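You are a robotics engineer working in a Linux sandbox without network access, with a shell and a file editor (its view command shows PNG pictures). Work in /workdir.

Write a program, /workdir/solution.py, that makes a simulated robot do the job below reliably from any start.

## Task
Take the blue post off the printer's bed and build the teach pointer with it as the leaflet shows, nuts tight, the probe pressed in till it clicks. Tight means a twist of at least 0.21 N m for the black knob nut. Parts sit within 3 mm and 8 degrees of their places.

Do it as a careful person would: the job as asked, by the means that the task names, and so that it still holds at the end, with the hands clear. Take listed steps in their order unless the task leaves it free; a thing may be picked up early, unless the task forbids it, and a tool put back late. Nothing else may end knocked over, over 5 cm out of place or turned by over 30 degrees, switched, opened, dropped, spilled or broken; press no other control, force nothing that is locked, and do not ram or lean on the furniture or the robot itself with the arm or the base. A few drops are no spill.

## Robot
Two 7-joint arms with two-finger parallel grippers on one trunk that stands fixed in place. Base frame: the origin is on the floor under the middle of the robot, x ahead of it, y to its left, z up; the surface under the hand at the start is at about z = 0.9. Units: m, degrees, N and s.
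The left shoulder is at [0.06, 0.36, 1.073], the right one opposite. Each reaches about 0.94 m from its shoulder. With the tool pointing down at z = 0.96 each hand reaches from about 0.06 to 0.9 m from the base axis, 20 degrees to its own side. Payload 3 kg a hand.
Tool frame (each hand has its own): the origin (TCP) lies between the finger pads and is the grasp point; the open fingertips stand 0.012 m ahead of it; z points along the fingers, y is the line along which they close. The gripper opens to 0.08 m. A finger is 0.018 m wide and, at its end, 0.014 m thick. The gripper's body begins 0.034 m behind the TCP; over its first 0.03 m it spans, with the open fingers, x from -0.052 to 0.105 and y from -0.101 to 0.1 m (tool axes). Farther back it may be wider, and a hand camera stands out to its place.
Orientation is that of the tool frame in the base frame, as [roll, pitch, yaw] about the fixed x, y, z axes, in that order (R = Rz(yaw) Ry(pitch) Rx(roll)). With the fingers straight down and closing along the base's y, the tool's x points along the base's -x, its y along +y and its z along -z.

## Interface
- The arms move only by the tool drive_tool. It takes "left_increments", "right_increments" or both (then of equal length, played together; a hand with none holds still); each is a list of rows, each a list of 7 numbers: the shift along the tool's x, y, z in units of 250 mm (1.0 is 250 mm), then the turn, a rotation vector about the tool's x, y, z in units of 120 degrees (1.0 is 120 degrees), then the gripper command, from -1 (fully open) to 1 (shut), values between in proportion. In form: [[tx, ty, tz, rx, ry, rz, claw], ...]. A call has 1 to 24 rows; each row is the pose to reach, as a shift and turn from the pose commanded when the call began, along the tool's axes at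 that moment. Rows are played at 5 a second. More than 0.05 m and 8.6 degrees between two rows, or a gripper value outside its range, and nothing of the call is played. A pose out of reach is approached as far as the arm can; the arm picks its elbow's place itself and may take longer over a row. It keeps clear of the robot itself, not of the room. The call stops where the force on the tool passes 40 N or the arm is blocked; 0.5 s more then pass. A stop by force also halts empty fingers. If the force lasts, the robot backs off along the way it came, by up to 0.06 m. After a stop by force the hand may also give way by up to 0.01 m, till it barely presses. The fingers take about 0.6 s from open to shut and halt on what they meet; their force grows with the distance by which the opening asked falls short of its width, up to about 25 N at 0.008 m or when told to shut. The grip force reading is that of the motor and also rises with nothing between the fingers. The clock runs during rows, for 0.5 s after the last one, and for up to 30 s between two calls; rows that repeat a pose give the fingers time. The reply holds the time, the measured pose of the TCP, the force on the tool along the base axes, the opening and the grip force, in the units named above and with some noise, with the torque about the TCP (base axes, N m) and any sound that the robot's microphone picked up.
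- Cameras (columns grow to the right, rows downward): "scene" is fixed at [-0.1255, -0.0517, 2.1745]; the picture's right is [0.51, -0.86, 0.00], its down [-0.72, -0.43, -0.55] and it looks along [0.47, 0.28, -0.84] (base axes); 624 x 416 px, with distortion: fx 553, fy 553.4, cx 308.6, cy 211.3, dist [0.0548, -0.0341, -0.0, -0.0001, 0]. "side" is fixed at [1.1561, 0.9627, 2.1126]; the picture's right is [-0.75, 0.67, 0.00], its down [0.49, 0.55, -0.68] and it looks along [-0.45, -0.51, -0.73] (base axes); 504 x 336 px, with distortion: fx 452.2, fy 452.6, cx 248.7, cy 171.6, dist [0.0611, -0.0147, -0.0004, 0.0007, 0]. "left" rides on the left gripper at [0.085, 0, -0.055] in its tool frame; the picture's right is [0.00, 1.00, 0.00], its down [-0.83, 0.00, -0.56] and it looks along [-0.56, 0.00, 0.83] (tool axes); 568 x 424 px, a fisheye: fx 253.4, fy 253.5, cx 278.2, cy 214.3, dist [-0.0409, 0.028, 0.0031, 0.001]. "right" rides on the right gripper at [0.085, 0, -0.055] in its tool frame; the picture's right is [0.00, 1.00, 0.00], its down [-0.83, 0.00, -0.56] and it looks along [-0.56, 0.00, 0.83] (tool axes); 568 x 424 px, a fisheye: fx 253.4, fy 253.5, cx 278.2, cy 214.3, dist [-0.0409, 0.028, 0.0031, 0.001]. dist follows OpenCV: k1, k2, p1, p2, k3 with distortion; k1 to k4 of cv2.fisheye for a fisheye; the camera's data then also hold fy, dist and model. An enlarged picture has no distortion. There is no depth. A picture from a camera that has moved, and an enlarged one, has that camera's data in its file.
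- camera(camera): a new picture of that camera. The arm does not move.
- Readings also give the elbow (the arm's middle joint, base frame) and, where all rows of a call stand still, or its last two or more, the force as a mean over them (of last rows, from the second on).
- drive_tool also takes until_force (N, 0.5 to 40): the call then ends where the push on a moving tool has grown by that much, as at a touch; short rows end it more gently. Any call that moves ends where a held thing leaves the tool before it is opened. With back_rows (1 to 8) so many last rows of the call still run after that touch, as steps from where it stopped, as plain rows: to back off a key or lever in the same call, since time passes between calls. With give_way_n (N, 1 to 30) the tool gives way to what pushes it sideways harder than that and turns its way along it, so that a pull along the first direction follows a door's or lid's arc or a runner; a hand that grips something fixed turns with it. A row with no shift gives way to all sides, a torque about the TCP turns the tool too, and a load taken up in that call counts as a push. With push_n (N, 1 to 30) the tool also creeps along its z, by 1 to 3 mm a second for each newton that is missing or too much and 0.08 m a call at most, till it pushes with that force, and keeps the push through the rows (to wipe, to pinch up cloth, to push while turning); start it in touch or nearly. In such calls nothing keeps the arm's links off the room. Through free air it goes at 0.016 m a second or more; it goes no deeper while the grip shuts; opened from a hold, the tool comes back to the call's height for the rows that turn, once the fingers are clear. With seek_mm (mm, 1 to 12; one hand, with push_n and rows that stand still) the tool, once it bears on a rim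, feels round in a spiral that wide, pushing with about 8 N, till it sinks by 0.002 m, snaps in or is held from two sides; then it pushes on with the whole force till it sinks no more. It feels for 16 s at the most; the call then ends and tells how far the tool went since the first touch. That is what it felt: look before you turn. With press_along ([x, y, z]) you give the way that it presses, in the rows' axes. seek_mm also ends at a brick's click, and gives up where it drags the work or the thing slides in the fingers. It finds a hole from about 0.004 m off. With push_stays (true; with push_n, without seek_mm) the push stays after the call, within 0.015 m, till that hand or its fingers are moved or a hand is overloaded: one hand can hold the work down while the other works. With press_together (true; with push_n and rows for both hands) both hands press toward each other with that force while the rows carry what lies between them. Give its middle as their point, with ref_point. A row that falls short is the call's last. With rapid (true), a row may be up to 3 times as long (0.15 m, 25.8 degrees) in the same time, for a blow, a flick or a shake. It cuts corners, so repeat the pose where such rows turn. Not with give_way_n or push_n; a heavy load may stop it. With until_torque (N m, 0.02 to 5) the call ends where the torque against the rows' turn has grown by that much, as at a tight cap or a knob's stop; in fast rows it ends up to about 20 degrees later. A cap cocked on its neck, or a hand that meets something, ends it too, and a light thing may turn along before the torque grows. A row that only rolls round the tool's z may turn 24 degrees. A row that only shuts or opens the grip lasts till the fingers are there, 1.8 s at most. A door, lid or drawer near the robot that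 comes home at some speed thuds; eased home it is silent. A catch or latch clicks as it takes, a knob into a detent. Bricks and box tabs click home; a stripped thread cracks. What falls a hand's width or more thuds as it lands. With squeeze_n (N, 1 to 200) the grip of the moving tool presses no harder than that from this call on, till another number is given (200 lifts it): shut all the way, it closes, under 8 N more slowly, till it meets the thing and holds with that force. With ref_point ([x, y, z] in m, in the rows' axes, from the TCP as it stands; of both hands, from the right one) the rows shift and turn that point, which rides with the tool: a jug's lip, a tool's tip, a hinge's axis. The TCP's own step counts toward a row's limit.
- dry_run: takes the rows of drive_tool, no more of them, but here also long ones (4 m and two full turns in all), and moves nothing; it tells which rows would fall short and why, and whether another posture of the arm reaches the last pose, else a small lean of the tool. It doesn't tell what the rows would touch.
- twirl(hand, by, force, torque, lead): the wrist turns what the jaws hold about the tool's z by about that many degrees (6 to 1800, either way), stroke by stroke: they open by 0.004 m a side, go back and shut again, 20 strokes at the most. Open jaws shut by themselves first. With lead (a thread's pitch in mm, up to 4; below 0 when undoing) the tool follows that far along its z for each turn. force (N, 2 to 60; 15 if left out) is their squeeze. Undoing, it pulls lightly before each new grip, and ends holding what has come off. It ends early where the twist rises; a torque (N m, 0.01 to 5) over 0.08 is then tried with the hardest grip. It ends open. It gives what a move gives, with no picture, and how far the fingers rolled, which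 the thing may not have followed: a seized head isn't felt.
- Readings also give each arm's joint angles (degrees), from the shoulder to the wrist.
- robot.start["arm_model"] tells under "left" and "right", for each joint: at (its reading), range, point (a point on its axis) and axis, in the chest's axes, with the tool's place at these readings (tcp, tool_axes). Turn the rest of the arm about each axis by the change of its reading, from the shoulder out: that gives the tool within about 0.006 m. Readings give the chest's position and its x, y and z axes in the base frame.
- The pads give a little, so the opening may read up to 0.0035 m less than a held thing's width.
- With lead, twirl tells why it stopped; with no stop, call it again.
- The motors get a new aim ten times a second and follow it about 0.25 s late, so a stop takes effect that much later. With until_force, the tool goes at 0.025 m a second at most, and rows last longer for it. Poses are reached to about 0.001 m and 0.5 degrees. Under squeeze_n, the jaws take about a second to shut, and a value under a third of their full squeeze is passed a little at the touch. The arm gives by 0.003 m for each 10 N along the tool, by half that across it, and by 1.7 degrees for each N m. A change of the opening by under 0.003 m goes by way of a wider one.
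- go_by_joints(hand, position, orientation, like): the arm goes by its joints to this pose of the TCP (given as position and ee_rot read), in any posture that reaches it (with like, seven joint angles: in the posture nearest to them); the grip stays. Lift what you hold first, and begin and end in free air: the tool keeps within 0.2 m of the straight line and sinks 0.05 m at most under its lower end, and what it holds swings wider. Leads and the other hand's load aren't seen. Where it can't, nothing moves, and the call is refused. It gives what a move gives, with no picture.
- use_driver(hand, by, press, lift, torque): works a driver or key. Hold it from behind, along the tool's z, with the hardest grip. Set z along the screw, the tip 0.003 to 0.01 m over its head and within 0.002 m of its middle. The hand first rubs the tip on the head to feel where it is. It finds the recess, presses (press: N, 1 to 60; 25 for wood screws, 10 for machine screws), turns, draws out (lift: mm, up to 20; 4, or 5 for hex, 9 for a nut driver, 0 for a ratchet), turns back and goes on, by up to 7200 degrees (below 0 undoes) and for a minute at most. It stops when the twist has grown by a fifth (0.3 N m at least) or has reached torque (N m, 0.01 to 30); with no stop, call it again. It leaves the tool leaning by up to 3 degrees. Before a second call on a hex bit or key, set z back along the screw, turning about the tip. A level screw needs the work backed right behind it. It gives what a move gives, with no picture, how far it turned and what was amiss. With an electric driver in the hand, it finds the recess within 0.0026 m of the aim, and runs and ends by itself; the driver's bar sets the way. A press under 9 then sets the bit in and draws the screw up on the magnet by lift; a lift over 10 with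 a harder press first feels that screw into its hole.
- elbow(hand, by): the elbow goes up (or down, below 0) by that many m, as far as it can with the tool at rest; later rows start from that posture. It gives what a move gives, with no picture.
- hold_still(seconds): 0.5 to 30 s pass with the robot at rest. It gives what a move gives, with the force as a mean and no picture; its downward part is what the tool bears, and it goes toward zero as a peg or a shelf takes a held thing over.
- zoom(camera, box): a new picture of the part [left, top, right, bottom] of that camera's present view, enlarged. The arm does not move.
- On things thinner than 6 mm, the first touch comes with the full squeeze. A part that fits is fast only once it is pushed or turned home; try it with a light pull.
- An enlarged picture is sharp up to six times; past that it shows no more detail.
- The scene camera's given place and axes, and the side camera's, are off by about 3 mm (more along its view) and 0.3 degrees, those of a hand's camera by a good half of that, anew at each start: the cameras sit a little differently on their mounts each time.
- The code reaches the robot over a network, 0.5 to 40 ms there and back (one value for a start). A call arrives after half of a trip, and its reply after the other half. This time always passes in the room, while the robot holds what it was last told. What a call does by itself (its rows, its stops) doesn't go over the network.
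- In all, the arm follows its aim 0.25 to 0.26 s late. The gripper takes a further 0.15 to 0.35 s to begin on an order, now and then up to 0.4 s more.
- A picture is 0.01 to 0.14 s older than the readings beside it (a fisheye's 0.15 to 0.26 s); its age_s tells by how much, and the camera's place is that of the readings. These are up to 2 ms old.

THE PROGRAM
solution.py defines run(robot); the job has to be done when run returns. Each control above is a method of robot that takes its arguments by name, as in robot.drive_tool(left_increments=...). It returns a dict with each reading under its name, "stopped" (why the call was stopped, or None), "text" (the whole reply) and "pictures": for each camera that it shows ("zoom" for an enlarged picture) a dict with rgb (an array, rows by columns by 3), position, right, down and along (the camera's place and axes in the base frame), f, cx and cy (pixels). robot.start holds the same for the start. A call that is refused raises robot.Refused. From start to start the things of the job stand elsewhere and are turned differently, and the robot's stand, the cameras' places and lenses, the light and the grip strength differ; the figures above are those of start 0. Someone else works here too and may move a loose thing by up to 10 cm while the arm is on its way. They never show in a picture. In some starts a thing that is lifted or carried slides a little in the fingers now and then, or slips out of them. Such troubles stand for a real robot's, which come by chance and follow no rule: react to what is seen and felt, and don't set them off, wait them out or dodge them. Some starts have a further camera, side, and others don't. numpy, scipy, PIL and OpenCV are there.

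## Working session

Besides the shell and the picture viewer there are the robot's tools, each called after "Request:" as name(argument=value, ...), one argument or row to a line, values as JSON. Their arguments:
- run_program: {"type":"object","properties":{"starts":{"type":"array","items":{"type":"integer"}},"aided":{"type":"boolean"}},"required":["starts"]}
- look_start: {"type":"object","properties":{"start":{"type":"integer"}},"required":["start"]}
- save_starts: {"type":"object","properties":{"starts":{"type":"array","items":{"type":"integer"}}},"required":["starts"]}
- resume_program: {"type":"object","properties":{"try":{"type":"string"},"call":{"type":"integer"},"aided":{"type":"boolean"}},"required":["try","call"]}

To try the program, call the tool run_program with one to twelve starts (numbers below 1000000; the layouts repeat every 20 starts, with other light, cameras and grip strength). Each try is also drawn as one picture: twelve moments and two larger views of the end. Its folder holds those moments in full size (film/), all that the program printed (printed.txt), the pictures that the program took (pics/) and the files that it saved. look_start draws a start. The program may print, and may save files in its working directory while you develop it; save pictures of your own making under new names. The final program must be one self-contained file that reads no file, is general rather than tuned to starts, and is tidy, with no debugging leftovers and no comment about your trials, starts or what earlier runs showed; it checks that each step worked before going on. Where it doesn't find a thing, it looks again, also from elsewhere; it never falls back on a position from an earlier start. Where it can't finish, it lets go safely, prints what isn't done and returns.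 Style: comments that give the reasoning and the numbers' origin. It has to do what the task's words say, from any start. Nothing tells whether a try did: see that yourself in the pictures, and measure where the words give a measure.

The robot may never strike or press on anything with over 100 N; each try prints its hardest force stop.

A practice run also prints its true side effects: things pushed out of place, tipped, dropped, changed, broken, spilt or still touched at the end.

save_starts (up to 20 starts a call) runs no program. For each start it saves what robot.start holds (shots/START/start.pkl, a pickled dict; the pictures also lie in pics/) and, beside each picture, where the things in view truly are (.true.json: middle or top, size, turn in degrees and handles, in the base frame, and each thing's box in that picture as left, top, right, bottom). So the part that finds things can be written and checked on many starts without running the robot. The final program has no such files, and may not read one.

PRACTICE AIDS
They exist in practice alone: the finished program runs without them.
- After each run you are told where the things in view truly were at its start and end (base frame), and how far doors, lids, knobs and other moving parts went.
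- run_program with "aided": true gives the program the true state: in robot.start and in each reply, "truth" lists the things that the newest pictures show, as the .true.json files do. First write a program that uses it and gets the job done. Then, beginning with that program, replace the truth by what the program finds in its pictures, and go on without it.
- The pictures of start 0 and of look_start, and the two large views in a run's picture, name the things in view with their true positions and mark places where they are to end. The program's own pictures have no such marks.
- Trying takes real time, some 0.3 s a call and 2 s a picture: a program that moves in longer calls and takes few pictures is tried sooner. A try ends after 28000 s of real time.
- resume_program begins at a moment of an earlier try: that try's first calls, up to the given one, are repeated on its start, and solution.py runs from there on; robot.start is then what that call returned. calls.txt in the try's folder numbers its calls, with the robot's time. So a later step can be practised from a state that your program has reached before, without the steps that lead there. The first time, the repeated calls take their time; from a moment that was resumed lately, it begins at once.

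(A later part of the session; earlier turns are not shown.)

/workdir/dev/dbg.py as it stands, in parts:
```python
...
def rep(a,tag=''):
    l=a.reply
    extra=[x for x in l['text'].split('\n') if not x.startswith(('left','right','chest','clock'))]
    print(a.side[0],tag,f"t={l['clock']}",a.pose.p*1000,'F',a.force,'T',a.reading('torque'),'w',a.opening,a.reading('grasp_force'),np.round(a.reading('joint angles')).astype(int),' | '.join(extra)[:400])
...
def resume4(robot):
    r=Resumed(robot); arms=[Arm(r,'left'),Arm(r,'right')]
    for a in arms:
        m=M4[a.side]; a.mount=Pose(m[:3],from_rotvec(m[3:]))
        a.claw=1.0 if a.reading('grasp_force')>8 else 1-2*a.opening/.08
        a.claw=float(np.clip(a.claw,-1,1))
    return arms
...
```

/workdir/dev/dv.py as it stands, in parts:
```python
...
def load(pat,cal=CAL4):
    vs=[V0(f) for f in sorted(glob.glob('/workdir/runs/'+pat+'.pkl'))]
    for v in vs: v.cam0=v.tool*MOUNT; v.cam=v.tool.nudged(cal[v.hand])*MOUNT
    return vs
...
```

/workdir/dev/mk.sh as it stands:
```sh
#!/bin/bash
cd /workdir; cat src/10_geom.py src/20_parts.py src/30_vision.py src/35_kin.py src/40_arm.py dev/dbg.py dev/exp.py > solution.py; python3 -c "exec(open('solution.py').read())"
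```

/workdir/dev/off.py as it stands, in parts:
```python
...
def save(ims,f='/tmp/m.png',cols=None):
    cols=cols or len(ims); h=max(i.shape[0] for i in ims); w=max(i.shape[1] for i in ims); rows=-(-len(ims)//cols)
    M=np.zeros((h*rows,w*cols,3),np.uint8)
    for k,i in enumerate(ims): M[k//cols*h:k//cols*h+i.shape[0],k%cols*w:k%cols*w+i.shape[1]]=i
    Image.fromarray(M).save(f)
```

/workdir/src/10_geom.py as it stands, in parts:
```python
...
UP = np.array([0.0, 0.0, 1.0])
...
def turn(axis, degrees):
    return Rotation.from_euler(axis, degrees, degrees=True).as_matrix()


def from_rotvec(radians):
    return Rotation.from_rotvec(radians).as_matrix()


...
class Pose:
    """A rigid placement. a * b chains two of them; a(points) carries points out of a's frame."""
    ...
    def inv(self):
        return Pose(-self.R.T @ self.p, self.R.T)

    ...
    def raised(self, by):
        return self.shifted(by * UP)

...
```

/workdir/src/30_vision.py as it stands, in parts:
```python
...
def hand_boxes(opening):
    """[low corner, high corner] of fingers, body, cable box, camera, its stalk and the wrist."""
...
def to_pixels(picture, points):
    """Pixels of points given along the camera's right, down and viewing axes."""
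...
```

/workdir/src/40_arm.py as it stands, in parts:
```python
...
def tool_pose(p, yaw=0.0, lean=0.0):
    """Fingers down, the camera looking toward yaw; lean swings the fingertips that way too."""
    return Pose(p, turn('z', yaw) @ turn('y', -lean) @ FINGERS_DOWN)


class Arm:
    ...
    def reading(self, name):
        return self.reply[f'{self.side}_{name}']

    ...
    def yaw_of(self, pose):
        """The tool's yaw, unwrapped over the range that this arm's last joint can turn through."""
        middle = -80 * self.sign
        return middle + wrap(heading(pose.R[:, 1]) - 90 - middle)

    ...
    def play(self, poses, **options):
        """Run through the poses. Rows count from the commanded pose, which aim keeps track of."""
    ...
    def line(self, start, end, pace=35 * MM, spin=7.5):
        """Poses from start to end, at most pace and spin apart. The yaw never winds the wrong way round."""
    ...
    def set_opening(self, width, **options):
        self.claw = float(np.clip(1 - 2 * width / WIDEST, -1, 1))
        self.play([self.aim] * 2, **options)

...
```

Request:
resume_program(
  try="015_start4",
  call=241,
  aided=true,
)

```text
start 4: the program ran to its end; ended at 352 s after 29 calls; force stops 0; side effects: none; picture: runs/016_start4/film.png
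truly, at the start (base frame, m): blue printed part middle [0.848, 0.067, 1.058], turned 113.0 degrees; pin adapter middle [0.5, 0.22, 0.915], turned -70.0 degrees; clamp yoke middle [0.585, 0.19, 0.919], turned -90.0 degrees; grip collar middle [0.614, -0.286, 0.926], turned 23.0 degrees; nose cap middle [0.665, 0.231, 0.919], turned -56.0 degrees; tip guard middle [0.661, -0.086, 0.923], turned -178.0 degrees; black knob nut middle [0.535, -0.142, 0.913], turned 68.0 degrees; black knob nut middle [0.649, 0.03, 0.911], turned 139.0 degrees; steel probe middle [0.58, -0.175, 0.93], turned -90.0 degrees; print key middle [0.795, -0.212, 1.061], slid to -0.0 (shut 0.0, open 0.003); stop key middle [0.796, -0.249, 1.061], slid to -0.0 (shut 0.0, open 0.003); pointer leaflet middle [0.539, 0.561, 1.033], turned -93.0 degrees; heat key middle [0.795, -0.212, 1.03], slid to -0.0 (shut 0.0, open 0.003); printed gear middle [0.7, 0.4, 0.908], turned -90.0 degrees; feed key middle [0.796, -0.249, 1.03], slid to -0.0 (shut 0.0, open 0.003); printed test cube middle [0.735, 0.31, 0.91], turned 21.0 degrees
truly, at the end (base frame, m): blue printed part middle [0.55, 0.029, 1.011], turned 150.0 degrees; pin adapter middle [0.55, 0.029, 0.941], turned -89.0 degrees; clamp yoke middle [0.55, 0.03, 0.977], turned -90.0 degrees; grip collar middle [0.614, -0.286, 0.926], turned 23.0 degrees; nose cap middle [0.665, 0.231, 0.919], turned -56.0 degrees; tip guard middle [0.661, -0.086, 0.923], turned -178.0 degrees; black knob nut middle [0.55, -0.029, 0.997], turned 68.0 degrees; black knob nut middle [0.649, 0.03, 0.911], turned 138.0 degrees; steel probe middle [0.58, -0.175, 0.93], turned -90.0 degrees; flange stand middle [0.55, 0.029, 0.946], turned -89.0 degrees; pointer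 kit tray middle [0.54, 0.03, 0.907], turned -90.0 degrees; pliers middle [0.723, -0.09, 0.908], turned 82.0 degrees; hex key middle [0.7, 0.14, 0.902], turned -78.0 degrees; bed key middle [0.795, -0.212, 0.999], slid to -0.0 (shut 0.0, open 0.003); heat key middle [0.795, -0.212, 1.03], slid to -0.0 (shut 0.0, open 0.003); print key middle [0.795, -0.212, 1.061], slid to -0.0 (shut 0.0, open 0.003)
truly, parts that move: print key slides from 0 (shut) to 3 (open) mm: -0 at the start, -0 to -0 on the way, -0 at the end; stop key slides from 0 (shut) to 3 (open) mm: -0 at the start, -0 to -0 on the way, -0 at the end; heat key slides from 0 (shut) to 3 (open) mm: -0 at the start, -0 to -0 on the way, -0 at the end; feed key slides from 0 (shut) to 3 (open) mm: -0 at the start, -0 to -0 on the way, -0 at the end; print bed slides from 0 (shut) to 170 (open) mm: 170 at the start, 170 to 170 on the way, 170 at the end; head cable chain slides from 0 (shut) to 55 (open) mm: 0 at the start, 0 to 0 on the way, 0 at the end; bed key slides from 0 (shut) to 3 (open) mm: -0 at the start, -0 to -0 on the way, -0 at the end; printer power switch turns from -14 (shut) to 14 (open) degrees: 14 at the start, 14 to 14 on the way, 14 at the end
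r first t=314.6 [ 550.3  -28.4 1006.6] F [-2.4 -2.  -3.4] T [-0.01, 0.02, -0.01] w 0.027 22.1 [ 17   4  16 131  12  24 -27] 
   NUT {'centre': [0.55, -0.029, 0.998], 'yaw': 27.0, 'tilt': 0, 'foot_top_z': [0.988, 1.007]}
   NUT {'centre': [0.55, -0.029, 0.998], 'yaw': 27.0, 'tilt': 0, 'foot_top_z': [0.988, 1.007]}
r shut t=319.7 [ 549.8  -28.3 1006.5] F [-2.7 -2.5  0.2] T [-0.03, 0.02, 0.01] w 0.0266 21.7 [   8   15   22  111   19   61 -110] 
r turned t=323.4 [ 550.6  -28.3 1006.3] F [-1.1 -0.5 -2.8] T [0.06, -0.04, -0.01] w 0.0266 22.5 [ 17   4  17 131  12  24 -27] 
   NUT {'centre': [0.55, -0.029, 0.997], 'yaw': -53.0, 'tilt': 0, 'foot_top_z': [0.988, 1.007]}
r shut t=329.0 [ 550.1  -28.7 1006.4] F [-2.1 -0.2  0.3] T [0.0, 0.04, -0.03] w 0.0269 22.0 [   8   15   22  110   19   62 -111] 
r turned t=332.7 [ 550.3  -28.6 1006.3] F [ 1.2 -1.9  0.5] T [-0.09, 0.0, 0.0] w 0.0269 21.8 [ 17   4  17 131  12  24 -26] 
   NUT {'centre': [0.55, -0.029, 0.997], 'yaw': -133.0, 'tilt': 0, 'foot_top_z': [0.988, 1.007]}
r shut t=338.7 [ 550.   -28.8 1006.2] F [-1.6 -1.2  0.2] T [0.0, -0.02, 0.03] w 0.0272 21.4 [   8   15   22  111   19   61 -110] 
r turned t=341.6 [ 550.6  -28.6 1006.3] F [ 1.3 -1.3 -0.6] T [0.01, 0.03, -0.04] w 0.0273 22.0 [ 16   5  17 131  12  24 -27] 
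   NUT {'centre': [0.55, -0.029, 0.997], 'yaw': 148.0, 'tilt': 0, 'foot_top_z': [0.987, 1.006]}
r shut t=346.6 [ 550.6  -29.1 1006.6] F [-1.9 -1.3  0.2] T [-0.02, 0.05, 0.02] w 0.0275 22.1 [   7   15   22  111   18   61 -110] 
r turned t=349.6 [ 549.9  -29.  1006.4] F [ 0.4 -0.3 -0.1] T [-0.01, 0.0, -0.06] w 0.0275 21.9 [ 16   4  18 131  13  24 -27] 
   NUT {'centre': [0.55, -0.029, 0.997], 'yaw': 68.0, 'tilt': 0, 'foot_top_z': [0.987, 1.006]}
```

```bash
cd /workdir; grep -n "hand\b\|hand{\|fing" runs/005_start4/solution.py | tail -12; python3 - <<'E'
import pickle
p=pickle.load(open('/workdir/runs/005_start4/hand0.pkl','rb')); print({k:(v if k!='rgb' else v.shape) for k,v in p.items()})
E
tail -30 runs/005_start4/solution.py; grep -n "hand\|fing" runs/005_start4/printed.txt | head
```

```text
262:        z.update(hand=s.h,tool_p=s.pose.p,tool_R=s.pose.R,opening=s.last[s.h+'_gripper_width'],truth=r.get('truth'))
291:    # the right camera looks at the left hand
293:        R.go(lookpose([.45,.1,1.3],d,yaw,el),hold=3); R.shot(f'hand{i}',[.45,.1,1.33],.16); R.shot(f'fing{i}',[.45,.1,1.265],.06)
294:    L.go(tool([0.45,0.1,1.25],-45),hold=3); R.shot(f'hand2',[.45,.1,1.33],.16); R.shot(f'fing2',[.45,.1,1.265],.06)
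{'position': array([ 0.4495, -0.2851,  1.3966]), 'right': array([-1.    ,  0.0058, -0.0015]), 'down': array([-0.0012,  0.0589,  0.9983]), 'along': array([ 0.0059,  0.9982, -0.0589]), 'f': 579.4, 'cx': 283.0, 'cy': 373.6, 'age_s': 0.2, 'rgb': (568, 568, 3), 'hand': 'right', 'tool_p': array([ 0.4498, -0.1894,  1.4314]), 'tool_R': array([[-0.00212497, -0.99998755,  0.00451463],
       [-0.60875772,  0.0048753 ,  0.79334121],
       [-0.79335334, -0.00106249, -0.6087605 ]]), 'opening': 0.08, 'truth': [{'name': 'blue printed part', 'centre': [0.85, 0.067, 1.058], 'size': [0.063, 0.063, 0.138], 'yaw': 113.0, 'tilt': 0, 'foot_top_z': [0.989, 1.127]}, {'name': 'pin adapter', 'centre': [0.5, 0.22, 0.915], 'size': [0.058, 0.058, 0.022], 'yaw': -70.0, 'tilt': 0, 'foot_top_z': [0.904, 0.926]}, {'name': 'clamp yoke', 'centre': [0.585, 0.19, 0.919], 'size': [0.139, 0.057, 0.01], 'yaw': -90.0, 'tilt': 0, 'foot_top_z': [0.914, 0.924]}, {'name': 'grip collar', 'centre': [0.614, -0.286, 0.926], 'size': [0.054, 0.053, 0.052], 'yaw': 23.0, 'tilt': 0, 'foot_top_z': [0.9, 0.952]}, {'name': 'nose cap', 'centre': [0.665, 0.231, 0.919], 'size': [0.041, 0.04, 0.039], 'yaw': -56.0, 'tilt': 0, 'foot_top_z': [0.9, 0.939]}, {'name': 'tip guard', 'centre': [0.661, -0.086, 0.923], 'size': [0.02, 0.02, 0.046], 'yaw': -178.0, 'tilt': 0, 'foot_top_z': [0.9, 0.946]}, {'name': 'black knob nut', 'centre': [0.535, -0.142, 0.913], 'size': [0.028, 0.027, 0.019], 'yaw': 68.0, 'tilt': 0, 'foot_top_z': [0.904, 0.923]}, {'name': 'black knob nut', 'centre': [0.649, 0.03, 0.911], 'size': [0.028, 0.027, 0.019], 'yaw': 139.0, 'tilt': 12, 'foot_top_z': [0.897, 0.924]}, {'name': 'steel probe', 'centre': [0.58, -0.175, 0.93], 'size': [0.013, 0.013, 0.052], 'yaw': -90.0, 'tilt': 0, 'foot_top_z': [0.904, 0.956]}, {'name': 'flange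 stand', 'centre': [0.55, 0.03, 0.946], 'size': [0.144, 0.09, 0.085], 'yaw': -90.0, 'tilt': 0, 'foot_top_z': [0.904, 0.989]}, {'name': 'pointer kit tray', 'centre': [0.54, 0.03, 0.907], 'size': [0.52, 0.2, 0.014], 'yaw': -90.0, 'tilt': 0, 'foot_top_z': [0.9, 0.914]}, {'name': 'hex key', 'centre': [0.7, 0.14, 0.902], 'size': [0.095, 0.036, 0.005], 'yaw': -78.0, 'tilt': 0, 'foot_top_z': [0.9, 0.905], 'handles': [[0.683, 0.146, 0.902]]}]}
def run(robot):
    L,R=A(robot,'left'),A(robot,'right')
    R.go(tool([0.4,-0.5,1.3]),hold=0)
    for i in range(4): R.wait(.5)
    S=[0.55,0.03,0.95]
    L.go(tool([0.5,0.1,1.25]))
    for i,(d,yaw,el) in enumerate([(.24,0,88),(.24,0,40),(.24,-45,55),(.24,-90,60),(.24,-135,75),(.24,-60,88),(.24,45,60)]):
        L.go(lookpose(S,d,yaw,el),hold=3); L.shot(f'standL{i}',S,0.09); L.shot(f'triL{i}',[.55,.03,.93],0.03)
    for i in range(3): L.wait(1)
    for d in [(.3,0,0),(0,.3,0),(-.3,0,0),(0,-1,0),(0,0,-.3),(1,0,0)]:
        L.go(L.cmd.shifted(np.array(d)*MM),hold=2,tag=str(d))
    for n,T,rad,d in [('adapter',[0.5,0.22,0.915],.04,.17),('yoke',[0.585,0.19,0.919],.08,.2),('cap',[0.665,0.231,0.919],.035,.17)]:
        for i,(yaw,el) in enumerate([(0,88),(0,55),(-10,27),(-70,55)]):
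            L.go(lookpose(T,d+(.08 if el<40 else 0),yaw,el),hold=3); L.shot(f'{n}{i}',T,rad)
    T=[0.848,0.067,1.058]
    L.go(tool([0.55,0.1,1.2]))
    for i,(d,yaw,el) in enumerate([(.26,0,45),(.26,0,20),(.28,-25,35),(.28,25,35)]):
        L.go(lookpose(T,d,yaw,el),hold=3); L.shot(f'post{i}',T,.08); L.shot(f'postb{i}',[0.848,0.067,1.01],.04)
        if i==1: L.shot('printer0')
    L.go(tool([0.5,0.1,1.25]))
    L.go(tool([0.4,0.5,1.35]))
    for i,(d,yaw,el) in enumerate([(.24,0,88),(.24,0,40),(.24,45,55),(.24,90,60),(.24,135,75),(.24,-45,60)]):
        R.go(lookpose(S,d,yaw,el),hold=3); R.shot(f'standR{i}',S,0.09)
    R.go(tool([0.4,-0.5,1.3]))
    L.go(tool([0.45,0.1,1.25],0))
    # the right camera looks at the left hand
    for i,(yaw,el,d) in enumerate([(90,15,.4),(45,15,.4)]):
        R.go(lookpose([.45,.1,1.3],d,yaw,el),hold=3); R.shot(f'hand{i}',[.45,.1,1.33],.16); R.shot(f'fing{i}',[.45,.1,1.265],.06)
    L.go(tool([0.45,0.1,1.25],-45),hold=3); R.shot(f'hand2',[.45,.1,1.33],.16); R.shot(f'fing2',[.45,.1,1.265],.06)
    print(L.pose.p,L.pose.R)
53:l  t=69.5 [700.7 230.1 999.4] err [0. 0. 0.] [0. 0. 0.] F [1.0, -0.4, -0.2] T [-0.02, 0.05, -0.01] w 0.0799 0.0 stopped in row 12 (left hand): the arm was blocked (hand on something outside); the commanded pose is now the measured one [ 151  -50 -118   77  -38   93   19]
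```

```bash
cd /workdir; tail -5 runs/005_start4/printed.txt; cat > /tmp/a.py <<'E'
exec(open('/workdir/dev/off.py').read())
M4={'left':[0.08678,0.001941,-0.055983,-0.470884,-0.46938,1.513751],'right':[0.085397,0.002247,-0.05809,-0.465723,-0.472214,1.523895]}
m=M4['right']; mount=Pose(m[:3],from_rotvec(m[3:]))
ims=[]
for f,yaw in [('hand0',0),('hand1',0),('hand2',-45)]:
    p=pickle.load(open(f'runs/005_start4/{f}.pkl','rb')); cam=Pose(p['tool_p'],p['tool_R'])*mount; T=tool_pose([.45,.1,1.25],yaw)
    im=cv2.resize(p['rgb'],None,fx=1.4,fy=1.4,interpolation=cv2.INTER_CUBIC)
    for b in hand_boxes(.08):
        C=np.array([[b[i,0],b[j,1],b[k,2]] for i in (0,1) for j in (0,1) for k in (0,1)]); u=(to_pixels(p,cam.inv()(T(C)))+.5)*1.4-.5
        for i in range(8):
            for j in (1,2,4):
                if not i&j: cv2.line(im,tuple((u[i]*16).astype(int)),tuple((u[i|j]*16).astype(int)),(255,0,255),1,cv2.LINE_AA,4)
    ims.append(im); print(T.inv()(cam.p)*1000)
save(ims)
E
python3 /tmp/a.py
```

```text
no readings in picture reply dict_keys(['stopped', 'text', '2.28 times; it has an f, cx and cy of its own', 'truth', 'pictures'])
no readings in picture reply dict_keys(['stopped', 'text', '6.33 times; it has an f, cx and cy of its own', 'truth', 'pictures'])
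[0.45 0.1  1.25] [[-0.71  0.7   0.  ]
 [ 0.7   0.71  0.  ]
 [ 0.    0.   -1.  ]]
[   2.89 -387.46 -149.01]
[ 277.86 -270.59 -147.8 ]
[   5.14 -387.81 -147.8 ]
```

View /tmp/m.png

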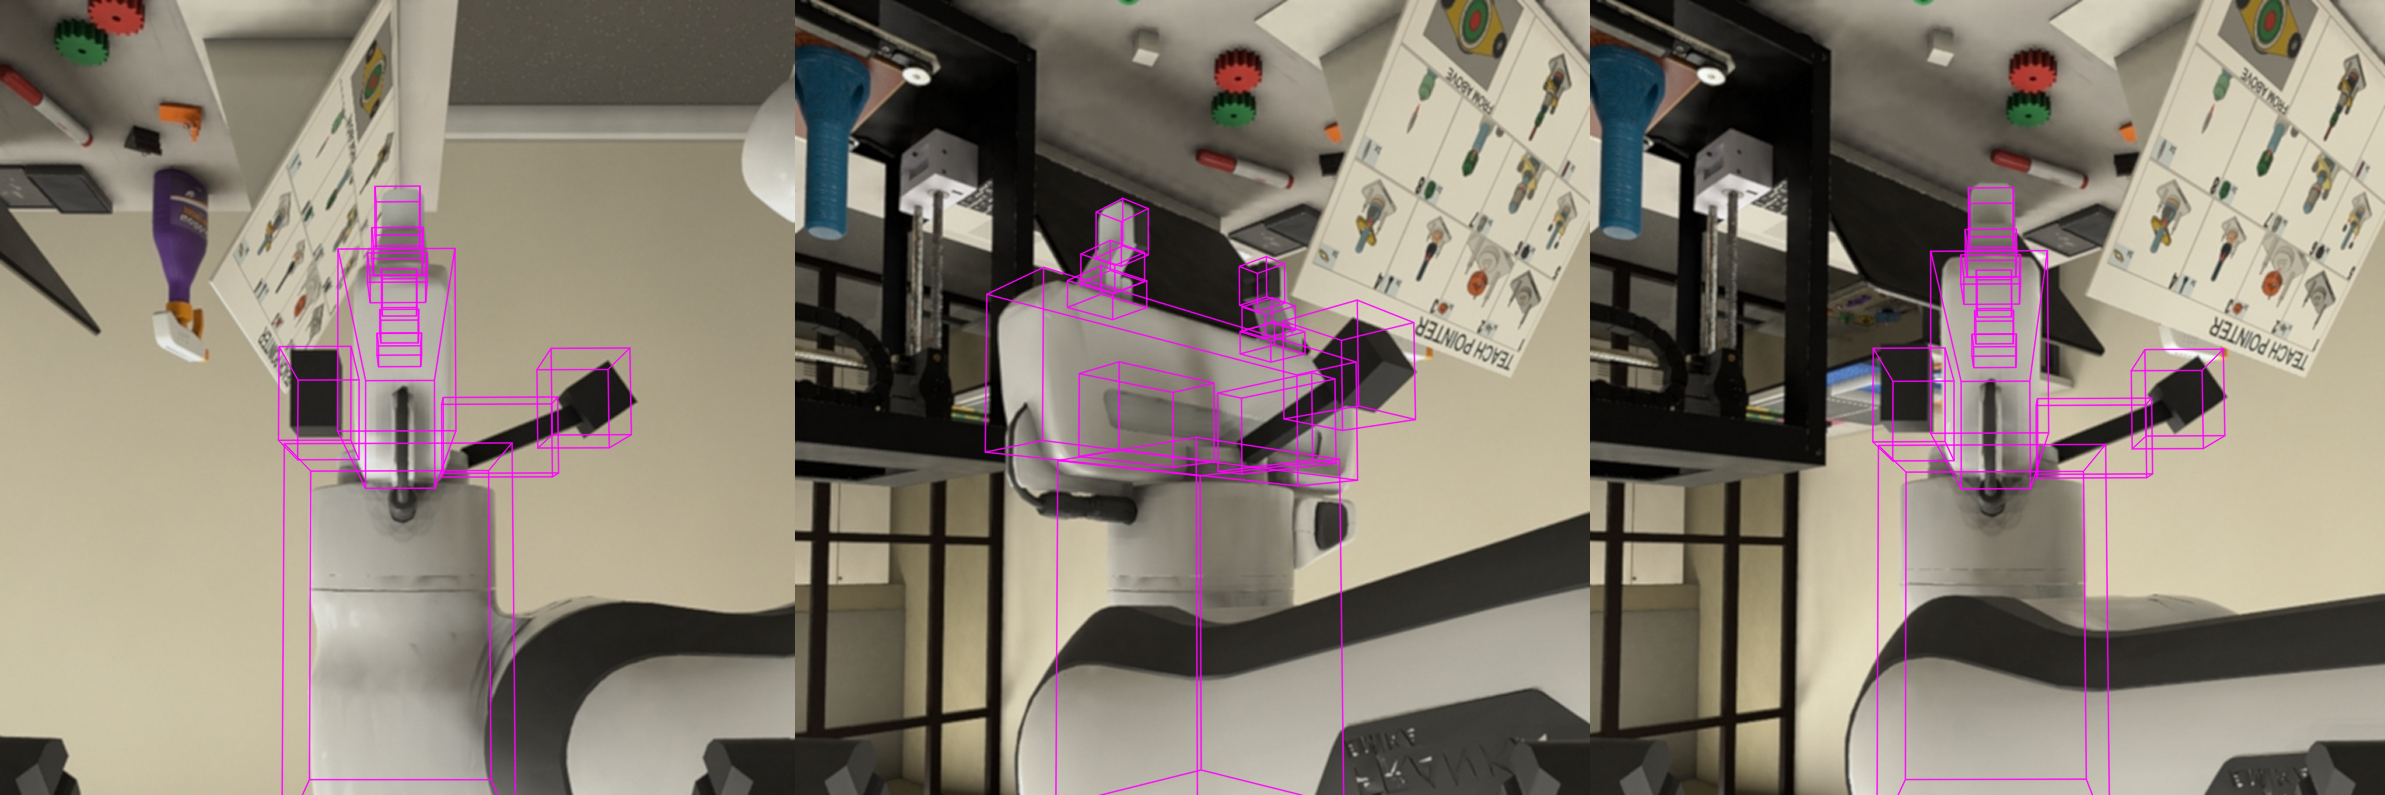

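```bash
cd /workdir; tail -4 runs/016_start4/calls.txt; cat > dev/exp.py <<'E'
def nutt(robot):
    t=[t for t in robot.camera(camera='right')['truth'] if ('nut' in t['name'] and t['centre'][2]>.95) or t['name']=='flange stand']
    print('   ',[(x['centre'],x['yaw'],x['foot_top_z'][0]) for x in t])
def about(P,c,deg,dz=0): 
    R=turn('z',deg); return Pose(c+R@(P.p-c)+dz*UP,R@P.R)
def run(robot):
    L,R=resume4(robot)
    c=R.aim.p*[1,1,0]
    G=tool_pose(R.aim.p,90,20); a0=R.yaw_of(R.aim)-90
    for k in range(26):
        G=G.raised(-.00028)
        R.play([about(G,c,a) for a in np.linspace(R.yaw_of(R.aim)-90,50,7)[1:]]+[about(G,c,50)],rapid=True)
        R.set_opening(0); S=R.aim; f0=R.force
        st=R.play([about(S,c,-a,-a/360*.001) for a in np.linspace(0,100,14)[1:]],until_torque=.12)
        if st or k%6==0: rep(R,f'turned {k} {R.yaw_of(R.pose):.1f}'); nutt(robot)
        if st: break
        R.set_opening(.036)
    R.set_opening(.036); R.play([about(G,c,a) for a in np.linspace(R.yaw_of(R.aim)-90,30,12)[1:]]); R.set_opening(0); S=R.aim
    for a in np.arange(0,60,3):
        R.play([about(S,c,-a)]*4); T=np.array(R.reading('torque')); print(a,round(R.yaw_of(R.pose),1),T,R.force,R.reply['stopped'],[k for k in R.reply if 'sound' in k])
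        if T[2]>.33: break
    nutt(robot); print(R.reply['text'])
E
dev/mk.sh
```

```text
267 349.6 s camera
268 350.9 s drive_tool
269 352.0 s hold_still
270 352.0 s zoom
```

```bash
cd /workdir; ls; ls src dev runs; wc -l src/* dev/*; cat dev/exp.py
```

```text
dev
pics
runs
shots
solution.py
src
start0
dev:
dbg.py
dv.py
exp.py
lib0.py
lib1.py
m2.py
m3.py
m4.py
m_stand.py
mk.sh
mont.py
off.py

runs:
002_start4
003_start4
004_start4
005_start4
006_start4
007_start4
008_start4
009_start4
010_start4
011_start4
012_start4
013_start4
014_start4
015_start4
016_start4

src:
10_geom.py
20_parts.py
30_vision.py
35_kin.py
40_arm.py
  214 src/10_geom.py
   48 src/20_parts.py
  192 src/30_vision.py
   37 src/35_kin.py
  138 src/40_arm.py
   82 dev/dbg.py
   97 dev/dv.py
   22 dev/exp.py
   63 dev/lib0.py
   51 dev/lib1.py
   13 dev/m2.py
   30 dev/m3.py
   14 dev/m4.py
   28 dev/m_stand.py
    2 dev/mk.sh
   13 dev/mont.py
   37 dev/off.py
 1081 total
def nutt(robot):
    t=[t for t in robot.camera(camera='right')['truth'] if ('nut' in t['name'] and t['centre'][2]>.95) or t['name']=='flange stand']
    print('   ',[(x['centre'],x['yaw'],x['foot_top_z'][0]) for x in t])
def about(P,c,deg,dz=0): 
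    R=turn('z',deg); return Pose(c+R@(P.p-c)+dz*UP,R@P.R)
def run(robot):
    L,R=resume4(robot)
    c=R.aim.p*[1,1,0]
    G=tool_pose(R.aim.p,90,20); a0=R.yaw_of(R.aim)-90
    for k in range(26):
        G=G.raised(-.00028)
        R.play([about(G,c,a) for a in np.linspace(R.yaw_of(R.aim)-90,50,7)[1:]]+[about(G,c,50)],rapid=True)
        R.set_opening(0); S=R.aim; f0=R.force
        st=R.play([about(S,c,-a,-a/360*.001) for a in np.linspace(0,100,14)[1:]],until_torque=.12)
        if st or k%6==0: rep(R,f'turned {k} {R.yaw_of(R.pose):.1f}'); nutt(robot)
        if st: break
        R.set_opening(.036)
    R.set_opening(.036); R.play([about(G,c,a) for a in np.linspace(R.yaw_of(R.aim)-90,30,12)[1:]]); R.set_opening(0); S=R.aim
    for a in np.arange(0,60,3):
        R.play([about(S,c,-a)]*4); T=np.array(R.reading('torque')); print(a,round(R.yaw_of(R.pose),1),T,R.force,R.reply['stopped'],[k for k in R.reply if 'sound' in k])
        if T[2]>.33: break
    nutt(robot); print(R.reply['text'])
```

```bash
cd /workdir; cat src/10_geom.py src/20_parts.py
```

```text
import cv2
import numpy as np
from scipy.spatial.transform import Rotation

MM = 0.001
UP = np.array([0.0, 0.0, 1.0])


# ---------------------------------------------------------------- frames

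def turn(axis, degrees):
    return Rotation.from_euler(axis, degrees, degrees=True).as_matrix()


def from_rotvec(radians):
    return Rotation.from_rotvec(radians).as_matrix()


def unit(v):
    v = np.asarray(v, float)
    return v / np.maximum(np.linalg.norm(v, axis=-1, keepdims=True), 1e-12)


def wrap(degrees, period=360.0):
    return (degrees + period / 2) % period - period / 2


def heading(v):
    return float(np.degrees(np.arctan2(v[1], v[0])))


def angle_between(a, b):
    return float(np.degrees(np.arccos(np.clip(unit(a) @ unit(b), -1, 1))))


def swing(a, b):
    """The smallest rotation that takes direction a to direction b."""
    return from_rotvec(unit(np.cross(a, b)) * np.radians(angle_between(a, b)))


class Pose:
    """A rigid placement. a * b chains two of them; a(points) carries points out of a's frame."""

    def __init__(self, p=(0, 0, 0), R=np.eye(3)):
        self.p = np.array(p, float)
        self.R = np.array(R, float)

    def __mul__(self, other):
        return Pose(self(other.p), self.R @ other.R)

    def __call__(self, points):
        return np.asarray(points, float) @ self.R.T + self.p

    def inv(self):
        return Pose(-self.R.T @ self.p, self.R.T)

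    def shifted(self, by):
        return Pose(self.p + by, self.R)

    def raised(self, by):
        return self.shifted(by * UP)

    def nudged(self, step):
        """Moved by a small shift and rotation vector along its own axes."""
        return self * Pose(step[:3], from_rotvec(step[3:]))

    def step_to(self, other):
        rel = self.inv() * other
        return np.r_[rel.p, Rotation.from_matrix(rel.R).as_rotvec()]

    @property
    def axis(self):
        return self.R[:, 2]

    @property
    def yaw(self):
        return heading(swing(self.axis, UP) @ self.R[:, 0])

    @property
    def tilt(self):
        return angle_between(self.axis, UP)


def upright(p, yaw=0.0):
    return Pose(p, turn('z', yaw))


# ---------------------------------------------------------------- solids

def ring(radius, count, at=(0, 0), phase=0.0):
    a = np.radians(phase) + np.arange(count) * 2 * np.pi / count
    return np.c_[at[0] + radius * np.cos(a), at[1] + radius * np.sin(a)]


def along_segments(starts, ends, spacing):
    """Points and directions spread over straight edges, off their very ends."""
    points, directions = [np.zeros((0, 3))], [np.zeros((0, 3))]
    for a, b in zip(starts, ends):
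        count = max(1, int(np.linalg.norm(b - a) / spacing))
        points.append(a + np.outer((np.arange(count) + 0.5) / count, b - a))
        directions.append(np.tile(unit(b - a), (count, 1)))
    return np.vstack(points), np.vstack(directions)


class Piece:
    """A body made from a flat section, which is kept as a raster to test points against."""
    CELL = 0.2 * MM
    SPACING = 1.5 * MM

    def rasterise(self, outline, holes=()):
        self.corner = outline.min(0) - 4 * self.CELL
        columns, rows = ((outline.max(0) - self.corner) / self.CELL).astype(int) + 5
        raster = np.zeros((rows, columns), np.uint8)
        for polygon, value in [(outline, 1)] + [(hole, 0) for hole in holes]:
            cv2.fillPoly(raster, [np.round((polygon - self.corner) / self.CELL).astype(np.int32)], value)
        # Shaved a little, so that an edge does not hide itself.
        self.raster = cv2.erode(raster, np.ones((5, 5), np.uint8)).astype(bool)

    def in_section(self, u, v):
        rows, columns = self.raster.shape
        i = np.clip(np.round((u - self.corner[0]) / self.CELL), 0, columns - 1).astype(int)
        j = np.clip(np.round((v - self.corner[1]) / self.CELL), 0, rows - 1).astype(int)
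        return self.raster[j, i]


class Lathe(Piece):
    """A turned body. profile: (radius, height) in mm; a third entry of 0 marks a rim too soft to show."""

    def __init__(self, profile, at=(0, 0)):
        self.at = np.array([at[0], at[1], 0.0]) * MM
        self.profile = np.array([p[:2] for p in profile], float) * MM
        self.rims = [rz for rz, p in zip(self.profile, profile) if rz[0] > 0.5 * MM and len(p) == 2]
        section = self.profile.copy()
        section[section[:, 0] == 0, 0] = -1 * MM
        self.rasterise(section)
        radius, (low, high) = self.profile[:, 0].max(), np.percentile(self.profile[:, 1], [0, 100])
        self.box = self.at + np.array([[-radius, -radius, low], [radius, radius, high]])

    def inside(self, points):
        q = points - self.at
        return self.in_section(np.hypot(q[..., 0], q[..., 1]), q[..., 2])

    def edges(self, eye):
        points, directions = [], []
        for radius, z in self.rims:
            circle = ring(1.0, int(np.clip(2 * np.pi * radius / self.SPACING, 16, 90)))
            points.append(np.c_[circle * radius, np.full(len(circle), z)])
            directions.append(np.c_[-circle[:, 1], circle[:, 0], np.zeros(len(circle))])
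        # The outline of each cone or cylinder: where its surface normal is square to the line of sight.
        eye = eye - self.at
        reach, bearing = np.hypot(eye[0], eye[1]), np.arctan2(eye[1], eye[0])
        starts, ends = [], []
        for (r0, z0), (r1, z1) in zip(self.profile[:-1], self.profile[1:]):
            if z1 - z0 < 2 * MM:
                continue
            cosine = (r0 + (r1 - r0) / (z1 - z0) * (eye[2] - z0)) / max(reach, 1e-9)
            if abs(cosine) < 0.98:
                for a in (bearing + np.arccos(cosine), bearing - np.arccos(cosine)):
                    starts.append(np.array([r0 * np.cos(a), r0 * np.sin(a), z0]))
                    ends.append(np.array([r1 * np.cos(a), r1 * np.sin(a), z1]))
        sides = along_segments(starts, ends, self.SPACING)
        return np.vstack(points + [sides[0]]) + self.at, np.vstack(directions + [sides[1]])


class Prism(Piece):
    """An outline with holes (mm), drawn up between two heights. Only the named faces' edges are used."""

    def __init__(self, outline, low, high, holes=(), faces=('top', 'bottom')):
        loops = [np.array(loop, float) * MM for loop in [outline, *holes]]
        self.low, self.high = low * MM, high * MM
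        self.rasterise(loops[0], loops[1:])
        self.box = np.array([[*loops[0].min(0), self.low], [*loops[0].max(0), self.high]])
        heights = [{'top': self.high, 'bottom': self.low}[face] for face in faces]
        starts = [np.r_[corner, z] for z in heights for loop in loops for corner in loop]
        ends = [np.r_[corner, z] for z in heights for loop in loops for corner in np.roll(loop, -1, 0)]
        self.lines = along_segments(starts, ends, self.SPACING)

    def inside(self, points):
        z = points[..., 2]
        return (z > self.low + 0.3 * MM) & (z < self.high - 0.3 * MM) & self.in_section(points[..., 0], points[..., 1])

    def edges(self, eye):
        return self.lines


class Solid:
    """Pieces joined into one thing. Its frame has z along its axis and the origin under its foot."""

    def __init__(self, *pieces):
        self.pieces = pieces
        boxes = np.array([piece.box for piece in pieces])
        self.box = np.array([boxes[:, 0].min(0), boxes[:, 1].max(0)])
        self.middle = self.box.mean(0)
        self.height = self.box[1, 2]
        self.corners = np.array([[self.box[i, 0], self.box[j, 1], self.box[k, 2]]
                                 for i in (0, 1) for j in (0, 1) for k in (0, 1)])

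    def edges(self, eye):
        found = [piece.edges(eye) for piece in self.pieces]
        return np.vstack([f[0] for f in found]), np.vstack([f[1] for f in found])

    def hides(self, points, eye):
        """Which of the points this solid hides from the eye (all in its own frame)."""
        hidden = np.zeros(len(points), bool)
        rays = eye - points
        rays[np.abs(rays) < 1e-9] = 1e-9
        for piece in self.pieces:
            crossings = (piece.box[:, None] - points) / rays
            enter = np.maximum(crossings.min(0).max(1), 0)
            leave = np.minimum(crossings.max(0).min(1), 1)
            i = np.flatnonzero((leave > enter) & ~hidden)
            t = enter[i, None] + (leave - enter)[i, None] * np.linspace(0, 1, 40) ** 1.5
            hidden[i] = piece.inside(points[i, None] + t[..., None] * rays[i, None]).any(1)
        return hidden


# ---------------------------------------------------------------- the kit
# Sizes in mm, measured on the parts with the hand cameras. Built up, every part has yaw 0 in the
# stand's frame, whose y runs through the two studs.

STUD_Y = 58.65
FLANGE_TOP, PILLAR_TOP, STUD_TOP = 24.2, 67.6, 84.8
PIN_CIRCLE, PIN_BEARING = 24.9, 181.0
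KEY_AT = (-2.0, 0.55)               # the triangular key is off centre, so the adapter fits one way only


def rectangle(half_x, half_y):
    return [(-half_x, -half_y), (half_x, -half_y), (half_x, half_y), (-half_x, half_y)]


def yoke_outline(waist=29.45, end=12.3):
    """The band round the middle eye and the two stud eyes."""
    a = np.arccos((waist - end) / STUD_Y)
    arcs = [(STUD_Y, end, -a, a), (0, waist, a, np.pi - a),
            (-STUD_Y, end, np.pi - a, np.pi + a), (0, waist, np.pi + a, 2 * np.pi - a)]
    return [(-radius * np.sin(t), y + radius * np.cos(t))
            for y, radius, first, last in arcs for t in np.linspace(first, last, 12)]


STAND = Solid(
    Prism(rectangle(44.9, 72), 0, 12.5, faces=('top',)),
    Lathe([(0, 12.5), (31.4, 12.5, 0), (31.4, FLANGE_TOP - 0.6, 0), (30.85, FLANGE_TOP), (0, FLANGE_TOP)]),
    Prism(ring(16, 3, KEY_AT, PIN_BEARING), FLANGE_TOP, 31, faces=()),
    *[Lathe([(0, 12.5), (6.95, 12.5, 0), (6.95, PILLAR_TOP), (2.87, PILLAR_TOP, 0), (2.87, STUD_TOP - 1, 0),
             (1.95, STUD_TOP), (0, STUD_TOP)], at=(0, y)) for y in (-STUD_Y, STUD_Y)])
ADAPTER = Solid(
    Prism(ring(30, 72), 0, 11.5, holes=[ring(17, 3, KEY_AT, PIN_BEARING)]),
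    *[Lathe([(0, 11.5), (2.8, 11.5, 0), (2.8, 19.9, 0), (1.5, 21.4), (0, 21.4)], at=pin)
      for pin in ring(PIN_CIRCLE, 3, phase=PIN_BEARING)])
POST_FOOT, POST_NECK = (31.9, 10.7), (15.9, 51.4)
POST = Solid(Lathe([(0, 0), (31.9, 0), (*POST_FOOT, 0), (*POST_NECK, 0), (15.9, 134.3), (12.4, 137.9), (0, 137.9)]))
YOKE = Solid(Prism(yoke_outline(), 0, 10, holes=[ring(25.35, 60), ring(3.4, 14, (0, STUD_Y)), ring(3.4, 14, (0, -STUD_Y))]))
NUT = Solid(Lathe([(3, 0, 0), (8.3, 0), (8.3, 8.3, 0), (13.8, 8.3), (13.8, 18.3, 0), (13.1, 18.9), (4.1, 18.9),
                   (3, 17.9, 0)]))
COLLAR = Solid(Lathe([(21, 0, 0), (27.4, 0), (27.4, 11.8), (23.2, 11.8, 0), (23.2, 50.9, 0), (21.6, 51.9),
                      (17.6, 51.9), (16.6, 50.9, 0), (16.6, 11, 0), (21, 11, 0)]))
CAP = Solid(Lathe([(16.5, 0, 0), (19.8, 0, 0), (20.75, 1), (20.75, 22.5), (20, 23, 0), (20.2, 27, 0), (18, 29),
                   (9.1, 29), (9.1, 38.2, 0), (8.35, 39.2), (5.1, 39.2), (4.3, 38.2), (4.3, 26, 0), (0, 26),
                   (0, 22), (16.5, 22, 0)]))
PROBE = Solid(Lathe([(0, 0), (4, 0, 0), (4, 8, 0), (6.55, 8, 0), (6.55, 35.6), (0.6, 52.5, 0), (0, 52.5)]))
PROBE_CUP = Solid(Lathe([(4.5, 0, 0), (11.15, 0), (11.15, 7.8), (4.5, 7.8, 0)]))
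GUARD = Solid(Lathe([(0, 0), (10.05, 0), (10.05, 44.7), (8.55, 46.2), (0, 46.2)]))
```

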